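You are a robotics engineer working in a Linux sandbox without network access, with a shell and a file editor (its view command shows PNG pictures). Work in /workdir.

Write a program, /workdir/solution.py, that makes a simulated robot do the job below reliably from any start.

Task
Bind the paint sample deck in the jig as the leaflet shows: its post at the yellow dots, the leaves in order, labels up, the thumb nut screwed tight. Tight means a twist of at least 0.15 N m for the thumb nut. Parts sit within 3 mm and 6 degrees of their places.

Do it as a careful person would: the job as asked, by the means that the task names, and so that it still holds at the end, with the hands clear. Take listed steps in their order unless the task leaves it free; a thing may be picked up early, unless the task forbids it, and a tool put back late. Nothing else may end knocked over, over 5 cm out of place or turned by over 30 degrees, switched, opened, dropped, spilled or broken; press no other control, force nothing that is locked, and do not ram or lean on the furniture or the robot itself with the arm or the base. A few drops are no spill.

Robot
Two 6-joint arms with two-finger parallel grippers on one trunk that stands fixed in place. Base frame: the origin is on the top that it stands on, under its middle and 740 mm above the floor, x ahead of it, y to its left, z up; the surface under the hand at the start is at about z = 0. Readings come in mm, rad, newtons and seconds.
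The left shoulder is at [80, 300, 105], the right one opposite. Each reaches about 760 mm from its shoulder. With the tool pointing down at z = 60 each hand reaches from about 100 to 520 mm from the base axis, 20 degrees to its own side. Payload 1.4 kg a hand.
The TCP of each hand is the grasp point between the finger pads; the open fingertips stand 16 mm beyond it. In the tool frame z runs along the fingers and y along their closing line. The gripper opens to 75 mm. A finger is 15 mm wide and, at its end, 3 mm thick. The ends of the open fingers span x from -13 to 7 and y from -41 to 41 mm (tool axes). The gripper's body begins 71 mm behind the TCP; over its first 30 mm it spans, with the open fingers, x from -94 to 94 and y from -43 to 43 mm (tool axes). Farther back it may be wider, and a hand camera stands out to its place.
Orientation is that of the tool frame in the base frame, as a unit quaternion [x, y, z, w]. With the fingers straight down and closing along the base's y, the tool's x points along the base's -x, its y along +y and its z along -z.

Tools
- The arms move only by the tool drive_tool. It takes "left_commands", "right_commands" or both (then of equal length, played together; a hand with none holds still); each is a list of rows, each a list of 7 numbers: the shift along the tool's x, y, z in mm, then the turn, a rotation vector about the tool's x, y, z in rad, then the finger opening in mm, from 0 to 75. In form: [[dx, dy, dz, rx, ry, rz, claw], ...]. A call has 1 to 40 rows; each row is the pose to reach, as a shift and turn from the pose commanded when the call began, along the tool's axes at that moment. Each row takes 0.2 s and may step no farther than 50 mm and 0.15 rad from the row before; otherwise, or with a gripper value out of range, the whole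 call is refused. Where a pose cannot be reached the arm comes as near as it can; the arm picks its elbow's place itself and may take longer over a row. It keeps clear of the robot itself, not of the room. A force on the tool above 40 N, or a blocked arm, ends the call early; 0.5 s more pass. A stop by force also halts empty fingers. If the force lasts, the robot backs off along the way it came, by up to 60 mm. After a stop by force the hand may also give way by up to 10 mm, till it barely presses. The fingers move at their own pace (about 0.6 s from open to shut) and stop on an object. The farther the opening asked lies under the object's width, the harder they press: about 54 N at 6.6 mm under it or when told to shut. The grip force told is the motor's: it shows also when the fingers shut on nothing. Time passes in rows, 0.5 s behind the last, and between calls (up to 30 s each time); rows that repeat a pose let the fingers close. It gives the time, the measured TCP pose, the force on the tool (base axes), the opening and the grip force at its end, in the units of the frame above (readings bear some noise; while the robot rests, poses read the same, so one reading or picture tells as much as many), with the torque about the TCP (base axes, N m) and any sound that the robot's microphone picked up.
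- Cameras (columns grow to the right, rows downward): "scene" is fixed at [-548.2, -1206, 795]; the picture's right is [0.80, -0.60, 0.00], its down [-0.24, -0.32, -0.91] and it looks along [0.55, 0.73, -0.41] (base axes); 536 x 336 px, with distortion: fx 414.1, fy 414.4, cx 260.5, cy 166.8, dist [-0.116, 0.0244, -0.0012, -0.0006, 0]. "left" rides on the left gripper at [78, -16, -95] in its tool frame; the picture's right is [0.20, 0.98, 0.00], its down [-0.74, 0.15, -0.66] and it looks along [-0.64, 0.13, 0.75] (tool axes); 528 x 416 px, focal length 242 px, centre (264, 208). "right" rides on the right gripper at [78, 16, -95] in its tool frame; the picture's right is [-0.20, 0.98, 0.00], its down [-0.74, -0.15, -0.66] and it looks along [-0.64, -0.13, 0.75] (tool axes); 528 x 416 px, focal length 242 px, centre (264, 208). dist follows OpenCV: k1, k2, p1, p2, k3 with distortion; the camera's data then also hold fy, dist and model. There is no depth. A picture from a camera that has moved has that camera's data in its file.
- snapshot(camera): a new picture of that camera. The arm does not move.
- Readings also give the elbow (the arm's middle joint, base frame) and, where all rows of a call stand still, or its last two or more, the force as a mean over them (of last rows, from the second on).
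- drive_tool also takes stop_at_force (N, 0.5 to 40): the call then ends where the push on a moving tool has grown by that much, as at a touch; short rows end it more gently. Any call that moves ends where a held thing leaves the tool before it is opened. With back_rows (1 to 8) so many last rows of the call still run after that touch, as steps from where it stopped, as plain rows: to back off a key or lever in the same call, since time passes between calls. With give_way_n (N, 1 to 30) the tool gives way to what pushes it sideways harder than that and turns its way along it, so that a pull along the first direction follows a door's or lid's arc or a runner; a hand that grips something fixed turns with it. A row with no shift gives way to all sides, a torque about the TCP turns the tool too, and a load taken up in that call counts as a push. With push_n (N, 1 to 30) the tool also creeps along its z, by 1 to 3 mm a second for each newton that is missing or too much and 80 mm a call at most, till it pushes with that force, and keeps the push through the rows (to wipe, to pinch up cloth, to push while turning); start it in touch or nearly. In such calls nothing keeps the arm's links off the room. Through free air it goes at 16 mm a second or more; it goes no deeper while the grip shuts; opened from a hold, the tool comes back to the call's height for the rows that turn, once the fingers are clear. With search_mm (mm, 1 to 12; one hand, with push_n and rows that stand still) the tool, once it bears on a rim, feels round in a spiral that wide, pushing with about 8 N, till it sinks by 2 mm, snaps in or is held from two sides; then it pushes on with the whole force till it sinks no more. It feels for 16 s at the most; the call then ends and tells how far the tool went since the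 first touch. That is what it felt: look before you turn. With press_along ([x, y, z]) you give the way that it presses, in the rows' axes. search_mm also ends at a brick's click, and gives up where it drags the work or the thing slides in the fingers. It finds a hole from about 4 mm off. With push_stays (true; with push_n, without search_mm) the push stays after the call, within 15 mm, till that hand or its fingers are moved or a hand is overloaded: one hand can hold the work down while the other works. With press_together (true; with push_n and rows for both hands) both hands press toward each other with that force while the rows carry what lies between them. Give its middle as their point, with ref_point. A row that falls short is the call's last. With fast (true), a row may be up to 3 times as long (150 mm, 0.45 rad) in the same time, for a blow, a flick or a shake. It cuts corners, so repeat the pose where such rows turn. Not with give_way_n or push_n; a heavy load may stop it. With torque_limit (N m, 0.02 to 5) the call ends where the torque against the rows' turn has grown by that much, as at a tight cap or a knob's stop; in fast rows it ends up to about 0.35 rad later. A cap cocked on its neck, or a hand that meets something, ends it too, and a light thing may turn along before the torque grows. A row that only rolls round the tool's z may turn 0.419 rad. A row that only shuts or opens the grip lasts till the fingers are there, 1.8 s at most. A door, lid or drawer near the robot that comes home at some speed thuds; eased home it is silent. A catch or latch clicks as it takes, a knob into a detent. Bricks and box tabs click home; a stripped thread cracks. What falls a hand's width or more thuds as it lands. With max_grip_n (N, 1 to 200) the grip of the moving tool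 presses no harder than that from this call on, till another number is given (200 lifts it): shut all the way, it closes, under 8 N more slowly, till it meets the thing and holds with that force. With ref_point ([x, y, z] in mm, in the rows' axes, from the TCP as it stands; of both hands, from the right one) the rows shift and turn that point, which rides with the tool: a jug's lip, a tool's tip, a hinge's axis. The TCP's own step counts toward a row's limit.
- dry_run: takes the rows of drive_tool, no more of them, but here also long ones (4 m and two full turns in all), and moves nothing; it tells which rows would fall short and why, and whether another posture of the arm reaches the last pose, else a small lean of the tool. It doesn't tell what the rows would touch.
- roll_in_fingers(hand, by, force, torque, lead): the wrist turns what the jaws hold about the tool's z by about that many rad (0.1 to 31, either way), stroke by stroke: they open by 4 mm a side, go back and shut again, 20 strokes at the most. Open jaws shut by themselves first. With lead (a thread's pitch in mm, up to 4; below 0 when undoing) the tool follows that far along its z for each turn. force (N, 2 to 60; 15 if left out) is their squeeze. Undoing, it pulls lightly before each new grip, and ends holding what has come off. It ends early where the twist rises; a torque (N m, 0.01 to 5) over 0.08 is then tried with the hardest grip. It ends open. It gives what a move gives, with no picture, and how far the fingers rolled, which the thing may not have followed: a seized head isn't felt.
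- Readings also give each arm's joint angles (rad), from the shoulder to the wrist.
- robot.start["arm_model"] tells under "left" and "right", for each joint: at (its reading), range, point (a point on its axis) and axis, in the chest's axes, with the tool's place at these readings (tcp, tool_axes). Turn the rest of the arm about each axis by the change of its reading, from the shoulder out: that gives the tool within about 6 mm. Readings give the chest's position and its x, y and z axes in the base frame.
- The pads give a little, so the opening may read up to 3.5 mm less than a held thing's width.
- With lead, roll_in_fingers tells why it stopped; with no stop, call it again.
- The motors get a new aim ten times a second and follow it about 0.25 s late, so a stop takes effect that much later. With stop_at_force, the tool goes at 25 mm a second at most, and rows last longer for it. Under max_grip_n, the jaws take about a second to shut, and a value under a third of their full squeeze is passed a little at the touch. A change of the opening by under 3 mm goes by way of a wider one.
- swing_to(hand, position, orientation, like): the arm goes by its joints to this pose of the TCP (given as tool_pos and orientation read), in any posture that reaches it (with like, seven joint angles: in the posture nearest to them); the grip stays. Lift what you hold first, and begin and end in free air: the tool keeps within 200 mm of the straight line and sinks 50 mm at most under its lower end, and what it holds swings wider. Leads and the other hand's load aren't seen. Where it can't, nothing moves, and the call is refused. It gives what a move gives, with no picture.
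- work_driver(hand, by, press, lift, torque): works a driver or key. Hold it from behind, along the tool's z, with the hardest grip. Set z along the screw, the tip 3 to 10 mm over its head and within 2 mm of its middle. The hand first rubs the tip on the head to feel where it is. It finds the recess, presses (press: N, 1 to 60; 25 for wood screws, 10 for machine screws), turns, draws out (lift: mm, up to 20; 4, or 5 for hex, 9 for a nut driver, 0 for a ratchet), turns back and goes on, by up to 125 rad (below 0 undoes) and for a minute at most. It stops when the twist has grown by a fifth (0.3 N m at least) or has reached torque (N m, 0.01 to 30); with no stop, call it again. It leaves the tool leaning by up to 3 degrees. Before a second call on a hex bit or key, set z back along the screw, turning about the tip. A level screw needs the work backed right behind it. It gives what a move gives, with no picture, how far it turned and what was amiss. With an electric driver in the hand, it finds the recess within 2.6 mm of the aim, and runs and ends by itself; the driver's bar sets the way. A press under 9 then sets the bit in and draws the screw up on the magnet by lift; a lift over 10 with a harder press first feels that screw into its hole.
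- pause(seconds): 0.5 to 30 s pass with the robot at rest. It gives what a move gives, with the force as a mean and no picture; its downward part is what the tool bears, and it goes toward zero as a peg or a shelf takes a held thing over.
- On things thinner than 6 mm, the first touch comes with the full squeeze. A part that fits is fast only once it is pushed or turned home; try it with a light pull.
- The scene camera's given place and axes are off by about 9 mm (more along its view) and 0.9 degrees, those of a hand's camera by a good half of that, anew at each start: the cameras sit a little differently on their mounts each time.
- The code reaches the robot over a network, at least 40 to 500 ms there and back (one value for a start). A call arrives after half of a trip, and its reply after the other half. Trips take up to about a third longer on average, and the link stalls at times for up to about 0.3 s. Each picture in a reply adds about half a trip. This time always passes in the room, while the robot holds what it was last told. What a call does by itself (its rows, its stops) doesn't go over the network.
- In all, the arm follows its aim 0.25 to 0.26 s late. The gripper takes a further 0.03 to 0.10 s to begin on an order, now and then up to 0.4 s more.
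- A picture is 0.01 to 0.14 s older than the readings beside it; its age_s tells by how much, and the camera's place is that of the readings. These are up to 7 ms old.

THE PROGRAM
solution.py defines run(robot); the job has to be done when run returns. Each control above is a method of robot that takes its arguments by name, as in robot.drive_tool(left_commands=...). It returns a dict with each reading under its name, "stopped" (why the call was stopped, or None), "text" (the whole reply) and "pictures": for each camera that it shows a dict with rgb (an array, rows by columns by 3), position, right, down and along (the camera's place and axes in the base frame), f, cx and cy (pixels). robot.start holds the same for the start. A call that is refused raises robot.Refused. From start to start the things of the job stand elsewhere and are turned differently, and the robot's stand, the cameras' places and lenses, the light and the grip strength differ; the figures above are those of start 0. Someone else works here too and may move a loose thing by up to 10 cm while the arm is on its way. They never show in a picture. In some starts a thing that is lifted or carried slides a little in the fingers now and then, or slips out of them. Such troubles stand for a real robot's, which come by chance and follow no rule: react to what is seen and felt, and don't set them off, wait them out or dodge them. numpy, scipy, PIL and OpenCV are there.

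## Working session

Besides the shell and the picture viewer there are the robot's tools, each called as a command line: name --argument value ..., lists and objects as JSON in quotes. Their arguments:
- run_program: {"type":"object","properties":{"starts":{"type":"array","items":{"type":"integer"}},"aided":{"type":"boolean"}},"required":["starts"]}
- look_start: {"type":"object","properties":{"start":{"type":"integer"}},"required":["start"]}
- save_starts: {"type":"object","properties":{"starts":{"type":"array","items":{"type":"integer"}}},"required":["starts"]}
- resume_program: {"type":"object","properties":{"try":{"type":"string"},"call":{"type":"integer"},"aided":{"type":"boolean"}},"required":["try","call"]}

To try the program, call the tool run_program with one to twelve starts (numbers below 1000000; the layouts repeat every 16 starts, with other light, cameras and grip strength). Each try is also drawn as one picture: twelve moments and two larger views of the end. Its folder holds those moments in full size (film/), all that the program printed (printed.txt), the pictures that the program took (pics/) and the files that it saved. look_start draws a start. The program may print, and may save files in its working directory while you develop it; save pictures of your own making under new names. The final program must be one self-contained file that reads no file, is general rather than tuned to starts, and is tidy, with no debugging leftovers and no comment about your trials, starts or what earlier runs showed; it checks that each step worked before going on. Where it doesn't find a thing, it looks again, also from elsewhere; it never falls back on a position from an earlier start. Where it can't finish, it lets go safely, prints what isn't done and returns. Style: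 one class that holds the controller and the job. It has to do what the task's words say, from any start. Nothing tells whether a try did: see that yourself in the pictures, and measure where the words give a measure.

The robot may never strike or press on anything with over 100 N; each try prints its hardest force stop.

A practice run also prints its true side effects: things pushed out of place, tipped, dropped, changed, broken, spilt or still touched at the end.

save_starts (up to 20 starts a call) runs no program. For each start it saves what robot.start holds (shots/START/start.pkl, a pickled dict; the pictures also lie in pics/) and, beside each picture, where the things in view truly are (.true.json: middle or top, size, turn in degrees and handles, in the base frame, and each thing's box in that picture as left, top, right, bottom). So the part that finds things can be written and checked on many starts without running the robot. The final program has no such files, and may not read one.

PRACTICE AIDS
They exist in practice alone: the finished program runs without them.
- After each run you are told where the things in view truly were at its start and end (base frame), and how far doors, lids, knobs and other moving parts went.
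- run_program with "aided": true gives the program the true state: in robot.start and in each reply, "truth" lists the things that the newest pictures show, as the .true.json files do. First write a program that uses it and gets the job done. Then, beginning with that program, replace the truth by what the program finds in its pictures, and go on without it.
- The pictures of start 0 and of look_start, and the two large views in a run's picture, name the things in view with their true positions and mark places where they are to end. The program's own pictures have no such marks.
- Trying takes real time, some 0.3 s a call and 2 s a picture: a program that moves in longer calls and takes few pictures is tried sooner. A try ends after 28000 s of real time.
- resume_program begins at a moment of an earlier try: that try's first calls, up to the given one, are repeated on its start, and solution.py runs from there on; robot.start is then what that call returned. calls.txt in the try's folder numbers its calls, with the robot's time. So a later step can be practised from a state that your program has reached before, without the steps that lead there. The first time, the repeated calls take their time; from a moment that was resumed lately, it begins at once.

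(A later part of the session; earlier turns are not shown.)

```bash
cd /workdir; ls; ls src runs | tail -60; cat ovw.sh; N=40 timeout 100 ./ovw.sh 032
```

```text
base.py
build.py
bundle.py
calls.py
dev.py
ed.py
err1.py
err2.py
fake.py
fing.pkl
fr1.py
fr2.py
fr3.py
g6.py
geo1.py
geo2.py
geo3.py
geo4.py
geo5.py
jig.pkl
jv.pkl
kin.py
lab.py
mkresume.py
mont.py
moved.py
obs.pkl
old
ov.py
ovw.sh
pics
pre.sh
runs
shots
solution.py
sp.py
src
start0
t1.py
t10.py
t11.py
t12.py
t13.py
t14.py
t15.py
t16.py
t17.py
t18.py
t2.py
t20.py
t21.py
t22.py
t23.py
t24.py
t25.py
t26.py
t27.py
t28.py
t29.py
t3.py
t30.py
t31.py
t32.py
t33.py
t34.py
t35.py
t36.py
t37.py
t38.py
t39.py
t4.py
t40.py
t41.py
t5.py
t6.py
t7.py
t8.py
t9.py
tab.py
tails
v
zoom.py
023_start331
023_start335
024_start320
024_start322
024_start323
024_start324
024_start325
024_start327
024_start328
024_start329
024_start330
024_start331
024_start334
024_start335
025_start335
026_start320
026_start327
026_start328
026_start329
026_start335
027_start322
027_start323
027_start330
027_start333
027_start334
027_start335
028_start337
028_start340
028_start341
028_start342
028_start347
028_start348
029_start337
030_start337
030_start342
030_start348
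030_start353
030_start354
030_start358
031_start337
032_start368
032_start369
032_start371
032_start375
032_start376
032_start377
032_start378
032_start383

src:
10_geom.py
20_shapes.py
30_view.py
40_things.py
50_arm.py
60_see.py
62_track.py
70_find.py
72_plan.py
74_hand.py
#!/bin/bash
for r in "$@"; do for d in runs/$r*; do echo "=== $d"; grep -E "^[a-zA-Z]|Trouble|MISS|STOP|REFUSED|REGAINED|EXCESS|stage|PUSH|RESEAT|height|Error" $d/dev.txt | uniq -c | cut -c6-150 | awk '/ call [0-9]+ t /{printf "%s %s | ", $2, $(NF-4); next} {print}' | head -${N:-40}; echo; done; done
=== runs/032_start368
back 0 |  1 Trouble: the back cover isn't to be seen.
purple 61 | blue 86 | teal 109 | green 134 | yellow 159 |  1   height 8.0
 1   height 10.1
 1   height 8.2
 1   height 7.8
 1   height 8.1
orange 192 | red 222 | front 246 | washer 275 | thumb 300 |  1   #433 STOP drive_tool stopped in row 8 (left hand): the torque grew by the amount asked; the commanded pose is now the measured one
 1   #445 STOP drive_tool stopped in row 3 (left hand): the torque grew by the amount asked; the commanded pose is now the measured one
 1 Trouble: the thumb nut isn't on the post.
 1 Trouble: the jig isn't where it was.
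 2 Trouble: the jig isn't to be seen.
 1 Trouble: the jig isn't where it was.
 4 Trouble: the jig isn't to be seen.
 1   #621 STOP drive_tool stopped in row 15 (left hand): the held thing left the tool; the commanded pose is now the measured one
 1   #622 STOP swing_to stopped (left hand): the held thing left the tool; the commanded pose is now the measured one
 1 Trouble: the thumb nut slipped out of the fingers.
 1 Trouble: the jig isn't to be seen.
 1   #656 STOP drive_tool stopped in row 19 (left hand): the held thing left the tool; the commanded pose is now the measured one
 1 Trouble: the thumb nut slipped out of the fingers.
 1 Trouble: the jig isn't where it was.
 1 Trouble: the jig isn't to be seen.
 4 Trouble: the jig isn't where it was.
 3 Trouble: the jig isn't to be seen.
 1 Trouble: the jig isn't where it was.
 1 Trouble: the jig isn't to be seen.
 1 Not done: thumb nut
 1   stage [195.15  65.78  50.46] 118.91248240114788
END 841 | 
=== runs/032_start369
back 0 |  1   PUSH [2.  2.5]
purple 46 | blue 69 | teal 92 | green 123 |  1   height 10.8
yellow 150 | orange 177 | red 201 | front 229 |  1   MISS [-0.51  0.08  0.44]
washer 279 |  1   MISS [-2.09 -1.48  2.5 ]
 1   MISS [-1.13 -0.8   1.38]
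thumb 334 |  1   #756 STOP drive_tool stopped in row 4 (right hand): the held thing left the tool; the commanded pose is now the measured one
 1 Trouble: the thumb nut slipped out of the fingers.
 1   stage [268.55 -30.33  20.65] -127.54409891787591
 1   #1383 STOP drive_tool stopped in row 17 (left hand): the torque grew by the amount asked; the commanded pose is now the measured one
 1 The deck is bound and the thumb nut is tight.
END 1396 | 
=== runs/032_start371
back 0 |  1 Trouble: the back cover isn't where it was.
 1   PUSH [5.5 3.1]
 1   PUSH [5.3 2.6]
 1   PUSH [5.4 2.5]
 1   PUSH [5.5 2.5]
 1   PUSH [5.5 2.7]
 1 Trouble: the back cover won't go in.
 1   PUSH [6.2 7.5]
 1   PUSH [5.8 4.5]
 1   PUSH [5.7 4.6]
 1   PUSH [5.4 3.9]
 1   PUSH [5.2 3.6]
 1 Trouble: the back cover won't go in.
 1   PUSH [2.1 4. ]
purple 85 | blue 109 | teal 135 | green 161 | yellow 191 | orange 221 | red 249 | front 280 |  1   MISS [-0.96  0.15  0.73]
washer 323 |  1   stage [258.93 -41.17  12.76] -127.55474475016663
thumb 362 |  1   #514 STOP drive_tool stopped in row 6 (left hand): the torque grew by the amount asked; the commanded pose is now the measured one
 1 The deck is bound and the thumb nut is tight.
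END 528 | 
=== runs/032_start375
back 0 |  1   PUSH [1.6 4.5]
 1   PUSH [1.9 4.4]
 1   PUSH [2.4 4.7]
 1   PUSH [2.2 4.8]
 1   PUSH [2.6 5. ]
 1 Trouble: the back cover won't go in.
 1   PUSH [4.4 4.2]
purple 100 | blue 126 | teal 152 | green 178 | yellow 202 | orange 232 | red 256 | front 288 |  1   MISS [-1.65  0.23  1.14]
 1   MISS [-1.01  0.14  0.7 ]
washer 359 | thumb 382 |  1   #506 STOP drive_tool stopped in row 11 (left hand): the torque grew by the amount asked; the commanded pose is now the measured one
 1 The deck is bound and the thumb nut is tight.
END 519 | 
=== runs/032_start376
back 0 |  1   stage [189.97 -22.21  16.01] -58.97868124662239
purple 67 | blue 89 | teal 120 | green 143 | yellow 181 |  1   stage [201.03 -41.67  14.36] -60.4044421515479
orange 235 | red 258 | front 281 | washer 306 | thumb 338 |  1   stage [262.72 -36.82  19.95] -127.54409891787591
 1   #356 STOP drive_tool stopped in row 20 (right hand): the force on the tool passed its limit at 40 N (the readings are from after the stop); 
 1   #481 STOP drive_tool stopped in row 17 (left hand): the torque grew by the amount asked; the commanded pose is now the measured one
 1 The deck is bound and the thumb nut is tight.
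END 494 | 
=== runs/032_start377
back 0 | purple 32 | blue 58 | teal 82 | green 111 | yellow 144 |  1   MISS [-2.11  0.3   1.48]
 1   height 8.9
orange 186 | red 221 |  1   RESEAT
front 261 | washer 286 | thumb 308 |  1   stage [233.72 -54.92  18.87] -125.2887050465654
 1   #463 STOP drive_tool stopped in row 10 (left hand): the torque grew by the amount asked; the commanded pose is now the measured one
 1 The deck is bound and the thumb nut is tight.
END 476 | 
=== runs/032_start378
back 0 | purple 32 | blue 56 | teal 82 | green 104 | yellow 127 | orange 156 | red 181 |  1   #191 STOP drive_tool stopped in row 7 (left hand): the held thing left the tool; the commanded pose is now the measured one
 1 Trouble: the red leaf slipped out of the fingers.
front 223 | washer 251 |  1   stage [259.01 -41.35  12.89] -127.58243416075798
thumb 288 |  1   stage [262.77 -36.15  19.96] -127.58243416075796
 1 The deck is bound and the thumb nut is tight.
END 437 | 
=== runs/032_start383
back 0 |  1   stage [242.55 -59.34  18.32] 179.93298882512167
 1   #27 STOP drive_tool stopped in row 3 (right hand): the held thing left the tool; the commanded pose is now the measured one
 1 Trouble: the back cover slipped out of the fingers.
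 1 Trouble: the back cover isn't to be seen.
 1 Trouble: the back cover isn't where it was.
 1   stage [261.73 -59.96  14.78] 179.77424038296542
 1   stage [202.   -61.04  36.71] -120.11499599214497
 1 Trouble: the jig isn't where it was.
 1   PUSH [1.9 4.3]
 1   PUSH [2. 4.]
 1   PUSH [1.7 4. ]
 1   PUSH [1.8 4.2]
 1   PUSH [1.9 4.2]
 1 Trouble: the back cover won't go in.
 1   PUSH [1.  3.4]
purple 181 | blue 206 | teal 229 | green 257 |  1   height 11.2
yellow 285 |  1   height 9.7
orange 314 |  1   RESEAT
red 351 | front 374 | washer 398 | thumb 419 |  1   stage [267.84 -44.35  19.95] 152.39625326927853
 1   #433 STOP drive_tool stopped in row 16 (right hand): the held thing left the tool; the commanded pose is now the measured one
 1 Trouble: the thumb nut slipped out of the fingers.
 1   MISS [ 1.34 -2.62  2.92]
 1   MISS [ 1.36 -2.66  2.96]
 1   MISS [ 1.37 -2.67  2.97]
 1   MISS [ 1.38 -2.7   3.  ]
 1 Trouble: the thumb nut won't go over the post.
 1   MISS [ 1.24 -2.49  2.67]
 1   MISS [ 1.25 -2.52  2.7 ]
 1   MISS [ 1.25 -2.53  2.71]
 1   MISS [ 1.24 -2.5   2.68]
 1 Trouble: the thumb nut won't go over the post.
 1   MISS [ 1.28 -1.85  2.21]
 1   MISS [ 1.28 -1.84  2.2 ]
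 1   MISS [ 1.25 -1.8   2.15]
 1   MISS [ 1.23 -1.78  2.13]
 1 Trouble: the thumb nut won't go over the post.
 1   MISS [ 0.88 -1.61  1.77]
 1   MISS [ 0.89 -1.63  1.79]
 1   MISS [ 0.92 -1.67  1.84]
 1   MISS [ 0.92 -1.68  1.85]
```

```bash
cd /workdir; wc -l src/*; cat src/72_plan.py src/74_hand.py
```

```text
  123 src/10_geom.py
  104 src/20_shapes.py
  111 src/30_view.py
   96 src/40_things.py
  281 src/50_arm.py
   83 src/60_see.py
  132 src/62_track.py
   55 src/70_find.py
  155 src/72_plan.py
  333 src/74_hand.py
 1473 total

    # ------------------------------------------------------------ planning

    def seat(self, thing):
        """The pose at which a part belongs."""
        jig, height = self.placed(self.jig), JIG_BED + THICK * len(self.stack) + thing.height
        if thing is self.back:
            return jig @ flat(0, 0, height)
        x, y, _ = (inverse(jig) @ self.placed(self.post))[:3, 3]
        return jig @ flat(x, y, height) if thing.round else jig @ flat(x, y, height, y / 115) @ flat(-POST_X, 0, 0)

    def offset(self, thing):
        """How far from their places a part's hole and its other end are, in the jig's axes."""
        points = np.array([(x * (not thing.round), 0, -thing.height) for x in (POST_X, -POST_X)])
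        return carry(inverse(self.seat(thing)) @ self.placed(thing), points) - points

    def sits(self, thing):
        """Whether a part lies in its place; the nut may still be at the start of the thread."""
        off = self.offset(thing)
        if thing is self.nut:
            return length((off[0] - 3 * UP) / (3.5, 3.5, 6)) < 1 and tilt_of(self.placed(thing)) < 12 * DEG
        if off[:, 2].max() > (1.5 if thing is self.back else 4.0 if thing.round else 2.5) + 0.4 * thing.tries:
            return False
        return (length(off / (2.5, 2.5, 4.5)) < (1, 1.4)).all()

    def entry(self):
        """How far the post stands out of the stack."""
        return POST_HEIGHT - THICK * (len(self.stack) - 1)

    def threaded(self, thing):
        """Whether a leaf, the front cover or the washer is on the post, and about in line with the jig."""
        if thing in (self.back, self.nut):
            return False
        hole, end = self.offset(thing)
        return length(hole[:2]) < 2.5 and -5 < hole[2] < self.entry() - 4 and length(end[:2]) < 4

    def facing(self, arm, thing, T, grip, lead=0.0):
        """The tool's pose that holds a part at a pose; round parts are turned as suits the arm."""
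        if not thing.round:
            return T @ grip
        dx, dy = T[:2, 3] - arm.point[0, :2]
        return T @ flat(0, 0, 0, np.arctan2(dy, dx) + lead + np.pi - heading_of(T @ grip)) @ grip

    @staticmethod
    def span(thing, grip):
        """How wide a part is where it is gripped: the back cover may be taken by its post."""
        return 6.0 if carry(grip, TIP)[2] > 10 else thing.width

    def grips(self, thing, T, awkward=False):
        """The arms and the tool poses (in its frame) with which to hold a part that lies at a pose, best first.

        For a part that lies awkwardly there are more, in an order that varies from try to try.
        """
        rises, steepest = (0, 2.7)[:1 + awkward], 80 if awkward and thing is self.nut else 35
        if thing.round:
            holds = [(0, (-6 if thing is self.nut else 0.5) + rise, heading, rise / 2) for rise in rises for heading in range(0, 360, 20)]
        else:
            holds = [(x, rise, heading, rise / 2 + abs(x - 18) / 30) for rise in rises for heading in (0, 180)
                     for x in (18, 34, 0, -20, -40, 52, -56, 70, -70)[:None if awkward else 1]]
        if thing is self.back:
            holds += [(POST_X, 25, heading, np.cos(heading * DEG) ** 2 - 1.5) for heading in range(0, 360, 20)]
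        inward, hand, options = unit((self.placed(self.jig) - T)[:2, 3]), hand_points(thing.width + GAP)[::5], []
        for arm, (x, z, heading, cost), pitch in itertools.product(self.arms, holds, range(-steepest * awkward, steepest + 1, 5)):
            grip = pointing_down(x, 0, z, heading * DEG, pitch * DEG) @ pose(-PAD)
            tool = T @ grip
            stretch, body, camera = length(carry(tool, [ORIGIN, -90 * UP, arm.mount[:3, 3]])[:, :2] - arm.point[0, :2])
            if stretch < 620 and tool[1, 3] / arm.point[0, 1] > -0.5 and tool[2, 2] < -0.7:
                cost += stretch / 100 + abs(pitch - 9) / 10 + 8 * abs(tool[2, 1]) + tool[:2, 0] @ inward
                cost += self.intrusion(carry(tool, hand)).clip(0).sum() / 15 + (max(0, 145 - body) + max(0, 88 - camera)) / 5
                options.append((cost + awkward * thing.tries * self.random.random(), arm, grip))
        return [option[1:] for option in sorted(options, key=lambda option: option[0])]

    def obstacles(self, thing):
        return [other for other in (self.jig, *self.parts[len(self.stack):]) if other.base is not None and other is not thing]

    def gap(self, points, thing):
        """How near points come to any thing but this one."""
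        return min(distance_to(other.shape, carry(inverse(self.placed(other)), points)).min() for other in self.obstacles(thing))

    def can_take(self, arm, thing, T, grip, margin, opening=GAP, room=1.0):
        """Whether the arm reaches a part at a pose with a grip, the hand keeping off the table and other things."""
        tool = T @ grip
        wide, shut = (carry(tool, hand_points(self.span(thing, grip) + extra)) for extra in (opening, -6))
        if wide[:, 2].min() < -6 or self.intrusion(wide)[1] > 6 * (1 - room) or self.gap(wide, thing) < room or self.gap(shut, thing) < room - 1.5:
            return False
        return self.reaches(arm, tool, raised(tool, 25), margin=margin)

    def keeps_clear(self, arm, tool):
        """Whether the arm gets to a tool pose without meeting the robot itself."""
        back, worst = inverse(forward(arm, arm.q + arm.lag)[0]), pose(4 * unit(arm.point[0] - 200 * UP - tool[:3, 3])) @ tool
        rows = [[*map(float, step_of(back @ forward(arm, q)[0])), OPEN] for q in self.route(arm, worst)[::-2][::-1]]
        text = self.robot.dry_run(**{arm.name + "_commands": rows[-40:]})["text"]
        if "every row" not in text: print("  dry", text[text.find("("):][:90])  # DEV
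        return self.keeps_clear(arm, tool) if "other arm" in text and self.make_room(arm) else "would meet" not in text

    def can_seat(self, arm, thing, grip, margin):
        """Whether the arm brings a part into its place with this grip, the fingers passing the jig's guides."""
        tool = self.facing(arm, thing, self.seat(thing), grip)
        hand = carry(inverse(self.placed(self.jig)) @ raised(tool, 4), hand_points(self.span(thing, grip) + GAP - 4))
        return distance_to(self.jig.shape, hand).min() > 0 and self.reaches(
            arm, tool, raised(tool, 42 - THICK * len(self.stack)), margin=margin)

    def sweep(self, arm, grip):
        """The leads between which an arm can turn the nut on the post with this grip."""
        ends = []
        for step in (10 * DEG, -10 * DEG):
            lead = 0.0
            while abs(lead) < 105 * DEG and self.reaches(
                    arm, self.facing(arm, self.nut, raised(self.seat(self.nut), 10), grip, lead + step), margin=3 * DEG):
                lead += step
            ends.append(lead)
        return ends

    def direct_grips(self, thing, T, margin):
        """The arms and grips that bring a part from a pose straight into the jig."""
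        return ((arm, grip, GAP) for arm, grip in self.grips(thing, T)
                if self.can_seat(arm, thing, grip, margin) and self.can_take(arm, thing, T, grip, margin))

    def any_grips(self, thing, T):
        """The arms, grips and openings with which a part can be taken: first for the way into the jig, then ever tighter."""
        if thing.tries % 4 < 3:
            yield from self.direct_grips(thing, T, 5 * DEG)
            yield from self.direct_grips(thing, T, 3 * DEG)
        grips = dict(enumerate(self.grips(thing, T, True)))
        for margin, opening, room in ((5, GAP, 1.0), (3, 11.0, 1.0), (2, 11.0, -1.0), (2, 9.0, -2.5), (1, 9.0, -5.0)):
            for i, (arm, grip) in list(grips.items()):
                if self.can_take(arm, thing, T, grip, margin * DEG, opening, room):
                    yield *grips.pop(i), opening

    def plan(self, thing):
        T = self.placed(thing)
        if T[1, 3] < -335 and T[0, 3] < 260:  # the tub can't begin where a part lies
            self.tub_x = max(self.tub_x, T[0, 3] + 25)
        return next((option for option in self.any_grips(thing, T) if self.keeps_clear(option[0], T @ option[1])),
                    None) or self.lose(thing, "is out of reach")

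    def stage(self, arm, thing):
        """The tool's pose at a free place on the table, if may be one from which the held part can go into the jig."""
        grip, ahead, free = self.in_hand(arm), heading_of(self.placed(self.jig)), []
        if thing.round:  # it rights itself when it's put down a little aslant
            pitch = np.arctan2(-grip[2, 0], -grip[2, 2]) - 10 * DEG
            grip = grip @ pose(PAD, turn((0, 0.5 * pitch, 0))) @ pose(-PAD)
        outline = ring(0, 0, 0, 30) if thing.round else np.r_[border(80, 30), grid((-10, 45, 4), (-45, 45))]
        places = [flat(x, y, thing.height, ahead + heading * DEG) for x in range(170, 351, 30) for y in range(-80, 81, 20)
                  for heading in ((0, -80, 80) if thing.round else range(-180, 180, 30))]
        for T in sorted(places, key=lambda T: length(T[:2, 3] - (250, -30)) + 40 * abs(wrap(heading_of(T) - ahead))):
            points, tool = carry(T, outline), self.facing(arm, thing, T, grip, heading_of(T) - ahead)
            if (np.abs(points[:, :2] - (265, -10)) < (140, 112)).all() and self.gap(points + 3 * UP, thing) > 8 and self.reaches(
                    arm, tool, raised(tool, 20), margin=3 * DEG):
                if any(self.direct_grips(thing, T, 5 * DEG)):
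                    return tool
                free.append(tool)
                if len(free) > 25:
                    break
        return free[0] if free else arm.source

    # ------------------------------------------------------------ handling

    def fingers(self, arm, width, force=SQUEEZE):
        arm.aim = width
        self.drive(arm, [[0.0] * 6 + [float(width)]] * 3, max_grip_n=force)

    def in_hand(self, arm):
        """The tool's pose in the frame of the part that it holds."""
        return inverse(self.placed(arm.held)) @ self.tool(arm)

    def pick(self, thing):
        arm, grip, opening = self.plan(thing)
        print("  plan", arm.name, round(heading_of(self.placed(thing) @ grip) / DEG % 360 - 180), round(180 - tilt_of(grip) / DEG), self.placed(thing)[:3, 3], round(tilt_of(self.placed(thing)) / DEG), carry(grip, TIP).round(), opening)  # DEV

        def goal(height=0.0):
            return raised(self.placed(thing) @ grip, height)

        if goal()[1, 3] / arm.point[0, 1] < 0.6:
            self.make_room(arm)
        arm.span = self.span(thing, grip)
        planned, rise = goal(), 24.0 if arm.span < 10 else 14.0
        self.travel(arm, goal(rise + 35), width=arm.span + opening)
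        self.loosen(thing, SHIFTED)
        thing.tries += 1
        if not self.confirm(arm, thing) or self.sits(thing):
            return
        if length(step_of(inverse(planned) @ goal()) / np.repeat((30, 15 * DEG), 3)) > 1 or not self.reaches(arm, goal(), margin=DEG):
            return
        self.slide(arm, goal(rise), 8)
        if not self.confirm(arm, thing):
            return
        self.settle(arm, goal(rise), TIP, 1.5, 3, 2 * DEG, 3)
        self.slide(arm, goal(), 4, touching=True)
        if carry(goal(), TIP)[2] > 2:
            self.settle(arm, goal(), TIP, 2.0, 1.2, 3 * DEG, 2)
        else:
            self.sink(arm, TIP, (self.tool(arm) - goal())[2, 3] + 1.5)
        e = step_of(inverse(goal()) @ self.tool(arm)) / (1, 1, 1, DEG, DEG, DEG)  # DEV
        self.fingers(arm, 0)
        if abs(arm.width - arm.span + 1.5) > 3.5:
            print("  width", arm.width, e)  # DEV
            self.fingers(arm, arm.span + opening)
            self.lose(thing, "didn't come between the fingers")
        arm.held, arm.source, arm.bias, arm.lead = thing, self.tool(arm), ORIGIN, 0.0
        self.assume(thing, self.placed(thing), SHIFTED * (1, 1, 1, 3, 3, 2), arm)
        if self.threaded(thing):  # it stays on the post, as the fingers may have the leaf below it too
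            print("  RESEAT")  # DEV
            self.slide(arm, raised(self.tool(arm), 4), 2)
            self.lower(arm)
            return self.release(arm)
        self.slide(arm, raised(self.tool(arm), 30), 8)
        fit = self.watch(arm, "lifted")[0]
        print("  grip", e.round(1), arm.width, "in hand", (step_of(inverse(grip) @ self.in_hand(arm)) / (1, 1, 1, DEG, DEG, DEG)).round(1), fit and round(fit.quality, 2))  # DEV

    def let_go(self, arm, parent=None):
        thing, arm.held = arm.held, None
        self.fingers(arm, arm.span + GAP - 4)
        self.assume(thing, self.placed(thing), SHIFTED * (1, 1, 1.5, 2, 2, 1), parent)
        self.slide(arm, raised(self.tool(arm), 45), 8)

    def lay_down(self, arm, tool):
        print("  stage", tool[:3, 3], heading_of(tool) / DEG)  # DEV
        self.make_room(arm)
        self.travel(arm, raised(tool, 20))
        self.slide(arm, tool, 4, touching=True)
        thing, T = arm.held, self.placed(arm.held)
        self.let_go(arm)
        self.assume(thing, flat(*T[:3, 3], heading_of(T)), LYING / 2)

    def prospect(self, arm, tool):
        """How much of the jig and the post the camera would see past the held part, from this pose of the tool."""
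        to_camera = inverse(self.camera(arm))
        held = [(arm.held.shape, to_camera @ self.placed(arm.held))]
        to_camera = to_camera @ self.tool(arm) @ inverse(tool)
        return sum(weight * len(visible_edges(arm.view, thing.shape, to_camera @ self.placed(thing), held))
                   for thing, weight in ((self.jig, 1), (self.post, 10)) if thing.base is not None)

    def expect_post(self, tip):
        """Takes the post's tip to be near a place, within the play that the jig leaves to the back cover."""
        x, y, _ = np.clip(carry(inverse(self.placed(self.jig)), tip) - (POST_X, 0, 0), -1, 1)
        self.assume(self.post, self.placed(self.jig) @ flat(POST_X + x, y, JIG_BED + THICK + POST_HEIGHT), (0.6, 0.6, 0.2, 0, 0, 0), self.jig)

    def watch(self, arm, tag=""):
        """Learns from one picture where the part that is due, the jig and the post are; gives their fits."""
        self.loosen(self.due, 0.1 * SHIFTED)
        view = self.picture(arm)
        fits = [self.track(view, thing) if thing.base is not None else None for thing in (self.due, self.jig, self.post)]
        if arm.held and not fits[0]:
            fits[0] = self.regain(view, arm.held)
        self.report(tag, fits)  # DEV
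        return fits

    def over_seat(self, arm, height, aside=(0, 0)):
        """The tool's pose that holds its part at a height over its seat."""
        return self.facing(arm, arm.held, self.seat(arm.held) @ pose((*aside, height) - arm.bias), self.in_hand(arm), arm.lead)

    def hole_in_hand(self, arm):
        """The lower end of the held part's hole or post, in the tool's frame."""
        return carry(inverse(self.in_hand(arm)), (POST_X * (not arm.held.round), 0, -arm.held.height))

    def approach(self, arm, top):
        """Brings the held part over the jig, after a look from beside it. Makes sure of both."""
        thing = arm.held
        self.make_room(arm)
        self.travel(arm, max((self.over_seat(arm, top + 22, (0, y)) for y in (0, -35, 35, -60, 60)),
                             key=lambda tool: self.prospect(arm, tool)))
        self.loosen(self.jig, SHIFTED * LEVEL)
        seen, jig, post = self.watch(arm, "aside")
        if not post and (not jig or jig.colour < 0.45):
            self.lose(self.jig, "isn't where it was")
        require(self.can_seat(arm, thing, self.in_hand(arm), DEG), f"the {thing.name} has shifted in the fingers")
        self.slide(arm, self.over_seat(arm, top + 10 + 10 * (not seen)), 10)
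        seen_now, jig_now, _ = self.watch(arm, "over")
        if not jig and not jig_now:
            self.lose(self.jig, "isn't where it was")
        if not seen and not seen_now:
            self.lay_down(arm, self.stage(arm, thing))
            raise RuntimeError(f"the {thing.name} wasn't to be seen in the fingers")

    def descend(self, arm, aim, entry, depth):
        """Lines the held part up by eye, so that it passes an aim at the entry's height, and sinks it below that."""
        for _ in range(3):
            point = self.hole_in_hand(arm)
            way = self.sink_way(arm, point)
            self.settle(arm, pose(5 * way) @ self.over_seat(arm, entry - 0.5, aim), point, 0.55, 2.0, 1.5 * DEG, 8)
            self.watch(arm, "aim")
            off = self.offset(arm.held)[0] + arm.bias
            miss = (off - (off[2] - entry + 0.5) * way @ self.seat(arm.held)[:3, :3])[:2] - aim
            print("        miss", miss.round(1))  # DEV
            if length(miss) < 0.75:
                break
        self.sink(arm, point, off[2] - entry + depth + 3)

    def landing(self, arm):
        """Looks how far from its seat the held part has come to rest."""
        self.loosen(arm.held, 0.5 * SHIFTED)
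        self.loosen(self.jig, 0.2 * SHIFTED * LEVEL)
        self.watch(arm, "sunk")
        return self.offset(arm.held) + arm.bias

    def bed(self, arm):
        """Lowers the back cover between the jig's guides and stops. Where it lands on a stop, it's drawn off that."""
        top, entry = JIG_TOP - JIG_BED, JIG_STOP - JIG_BED
        self.approach(arm, top)
        self.settle(arm, self.over_seat(arm, top + 6), carry(inverse(self.in_hand(arm)), (-58, 0, 0)), 1.5, 3, 1.5 * DEG, 4)
        self.slide(arm, self.over_seat(arm, entry + 9), 4)
        self.watch(arm, "low")
        self.descend(arm, (-0.3, 0), entry, 1.0)
        for push in (2.5, 3.0, 3.5, 4.0, 4.5):
            off = self.landing(arm)
            if off[:, 2].max() < 1.9 + 0.2 * push:
                return
            print("  PUSH", off[:, 2].round(1))  # DEV
            self.slide(arm, self.over_seat(arm, -1, (-push * np.sign(off[0, 0] + 0.4), 0)), 1, touching=True)
        raise RuntimeError("the back cover won't go in")

    def thread(self, arm, depth):
        """Brings the hole of the held part over the post's tip and down by a depth."""
        thing, entry = arm.held, self.entry()
        self.approach(arm, entry)
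        outward = unit((self.sink_way(arm, TIP) @ self.seat(thing)[:3, :3])[:2])
        aims = [0.3 * outward] + [1.1 * turn(a * DEG * UP)[:2, :2] @ outward for a in (0, 120, 240)]
        feeler = -3.5 * outward  # the nut sinks too little to judge by eye alone, so it first feels for the height of the tip
        for attempt, aim in enumerate([feeler] * (thing is self.nut) + aims):
            self.descend(arm, aim, entry, depth)
            height = self.landing(arm)[0, 2]
            if aim is not feeler and height < entry - 0.6 * depth:
                return
            # Where the part came to rest tells how far off its distance from the camera was judged.
            sight = (self.camera(arm)[:3, 3] - carry(self.tool(arm), self.hole_in_hand(arm))) @ self.seat(thing)[:3, :3]
            arm.bias = arm.bias + sight / sight[2] * np.clip(entry - 0.4 - height, -2.5, 2.5) / (1 + attempt)
            print("  FELT" if aim is feeler else "  MISS", arm.bias)  # DEV
            self.sink(arm, self.hole_in_hand(arm), -depth - 6)
            self.watch(arm, "up")
        raise RuntimeError(f"the {thing.name} won't go over the post")

    def lower(self, arm):
        """Slides the held part down the post, shaking it where it catches on the step below the thread."""
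        self.slide(arm, self.over_seat(arm, 1), 3, touching=True)
        for aside in ring(0, 0, 0, 1.2, 6)[[0, 3, 1, 4, 2, 5], :2]:
            height = self.offset(arm.held)[0, 2] + arm.bias[2]
            if height < 7.8:
                return
            print("  height", round(height, 1))  # DEV
            self.slide(arm, self.over_seat(arm, height + 3, aside), 3, touching=True)
            self.slide(arm, self.over_seat(arm, 1, aside), 3, touching=True)
        require(self.watch(arm, "stuck")[2], f"the {arm.held.name} isn't on the post")

    def release(self, arm):
        """Lets go of the part in the jig and looks how it lies."""
        thing = arm.held
        self.let_go(arm, self.jig)
        self.loosen(self.jig, 0.5 * SHIFTED * LEVEL)
        if thing is not self.back:
            self.expect_post(self.placed(self.post)[:3, 3])
        if not self.watch(arm, "done")[0]:
            self.lose(thing, "isn't to be seen in the jig")

    def put_in(self, arm):
        """Brings the held part into the jig; the nut is started on its thread."""
        arm.bias = ORIGIN
        if arm.held is self.back:
            self.bed(arm)
        elif arm.held is self.nut:
            first, last = self.sweep(arm, self.in_hand(arm))
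            arm.lead = 0.7 * first
            self.thread(arm, PILOT)
            self.wind(arm, self.in_hand(arm), last, self.entry() - PILOT - arm.bias[2], PRESS, torque_limit=TWIST)
        else:
            self.thread(arm, 8.0)
            self.lower(arm)
        self.release(arm)

    def accept(self, thing):
        """Counts a part that sits in its place to the stack."""
        self.assume(thing, self.seat(thing) if thing is not self.back else self.placed(thing), 0.1 * SHIFTED, self.jig)
        self.stack.append(thing)
        if thing is self.back:
            self.expect_post(carry(self.placed(thing), (POST_X, 0, POST_HEIGHT)))
        if not thing.round:
            self.jig.shape = jig_shape(len(self.stack))
            self.jig.probes = [(colour, 0.7 * weight, points) for colour, weight, points in JIG_PROBES] + [
                (colour, 0.3 * weight, points + (JIG_BED + THICK * len(self.stack)) * UP) for colour, weight, points in thing.probes]

    # ------------------------------------------------------------ the nut

    def lead_of(self, arm):
        dx, dy = self.seat(self.nut)[:2, 3] - arm.point[0, :2]
        return wrap(heading_of(self.tool(arm)) - np.pi - np.arctan2(dy, dx))

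    def wind(self, arm, grip, last, height, press=0.0, **options):
        """Swings the tool round the post to a lead, as for a nut at a height over its seat. Gives the twist on the wrist.

        Joints that hardly move get no lead for their friction, and the command lies lower by press, so that the deck stays down.
        """
        first, place, postures = self.lead_of(arm), raised(self.seat(self.nut), height), [arm.q]
        for lead in np.linspace(first, last, int(abs(last - first) / (8 * DEG)) + 2)[1:]:
            postures.append(self.posture(arm, self.facing(arm, self.nut, place, grip, lead), postures[-1], MARGIN / 3))
        band = arm.band * self.loads(arm, arm.q)
        lags = band.mean(0) + 0.4 * (band[1] - band[0]) * np.tanh(np.diff(postures, axis=0) / (0.5 * DEG))
        lags[:, 1] -= press / self.point_rates(arm, TIP)[2, 1]
        reply = self.send(arm, list(np.clip(postures[1:] + lags, arm.low + 1e-3, arm.high - 1e-3)), **options)
        return reply[arm.name + "_wrist_torque"] @ forward(arm, arm.q)[0][:3, 2]

    def tighten(self):
        """Turns the nut down stroke by stroke, until it lies on the washer and withstands the twist."""
        nut, opening = self.nut, self.nut.width + GAP - 4
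        grips = [pointing_down(0, 0, -10, 0, pitch * DEG) @ pose(-TIP * UP) for pitch in (0, 3, 6, 10, 15, 20, 25, 30)]
        (first, last), arm, grip = max(((self.sweep(arm, grip), arm, grip) for grip in grips for arm in self.arms),
                                       key=lambda option: option[0][0] - option[0][1] + tilt_of(option[2]))
        print("  tighten", arm.name, first / DEG, last / DEG, round(180 - tilt_of(grip) / DEG))  # DEV
        require(first - last > 30 * DEG, "the thumb nut can't be turned where it is")

        def goal(height):
            return self.facing(arm, nut, raised(self.seat(nut), height), grip, first)

        self.make_room(arm)
        self.travel(arm, goal(28), width=opening)
        self.loosen(self.jig, SHIFTED * LEVEL)
        if not self.watch(arm, "above")[1]:
            self.lose(self.jig, "isn't where it was")
        self.slide(arm, goal(max(self.offset(nut)[0, 2], 0.0)), 4)
        idle = []
        for _ in range(int(9 * 2 * np.pi / (first - last))):
            self.loosen(nut, 0.5 * SHIFTED)
            if not self.watch(arm, "stroke")[0] or not self.sits(nut):
                self.lose(nut, "isn't on the post")
            height = max(self.offset(nut)[0, 2], 0.0)
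            self.settle(arm, goal(height), TIP * UP, 1.2, 2.0, 2 * DEG, 3)
            self.fingers(arm, 0, FIRM if height < 3.5 else SQUEEZE)
            require(abs(arm.width - nut.width + 2) < 3.5, "the thumb nut didn't come between the fingers")
            twist = -self.wind(arm, grip, first - 10 * DEG, height, PRESS) - max(idle, default=0.15) if height < 3.5 else 0.0
            print("      width", arm.width, "twist", round(twist, 2), "idle", np.round(idle[-1:], 2))  # DEV
            if twist < 0.8 * TWIST:
                self.wind(arm, grip, last, height, PRESS, torque_limit=float(np.clip(TWIST - twist, 0.15, TWIST)))
            self.fingers(arm, opening)
            if twist >= 0.8 * TWIST:
                self.slide(arm, raised(self.tool(arm), 45), 8)
                self.watch(arm, "tight")  # DEV
                return self.accept(nut)
            idle.append(abs(self.wind(arm, grip, first, height)))
        raise RuntimeError("the thumb nut doesn't get tight")

    # ------------------------------------------------------------ the job

    def advance(self, thing):
        """Takes the next step toward having a part in its place."""
        self.find(self.jig)
        arm = next((arm for arm in self.arms if arm.held), None)
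        if arm and self.can_seat(arm, thing, self.in_hand(arm), 2 * DEG):
            self.put_in(arm)
        elif arm:
            self.lay_down(arm, self.stage(arm, thing))
        elif thing.base is None:
            self.find(thing)
        elif not self.sits(thing):
            self.pick(thing)
        elif thing is self.nut:
            self.tighten()
        else:
            self.accept(thing)

    def add(self, thing):
        """Brings a part into its place, starting anew from how things are after each trouble."""
        self.due = thing
        for _ in range(STEPS):
            try:
                self.advance(thing)
            except (RuntimeError, self.robot.Refused) as trouble:
                print(f"Trouble: {trouble}.")
                print("   at", self.robot.n)  # DEV
            if thing in self.stack:
                return True
        return False

    def bind(self):
        for arm in self.arms:
            self.picture(arm, self.robot.start)
        if all(self.add(part) for part in self.parts):
            print("The deck is bound and the thumb nut is tight.")
        else:
            print("Not done:", ", ".join(part.name for part in self.parts if part not in self.stack))
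        for arm in self.arms:
            with contextlib.suppress(RuntimeError, self.robot.Refused):
                if arm.held:
                    self.lay_down(arm, arm.source)
            with contextlib.suppress(RuntimeError, self.robot.Refused):
                self.park(arm)


def run(robot):
    DeckBinder(robot).bind()
```

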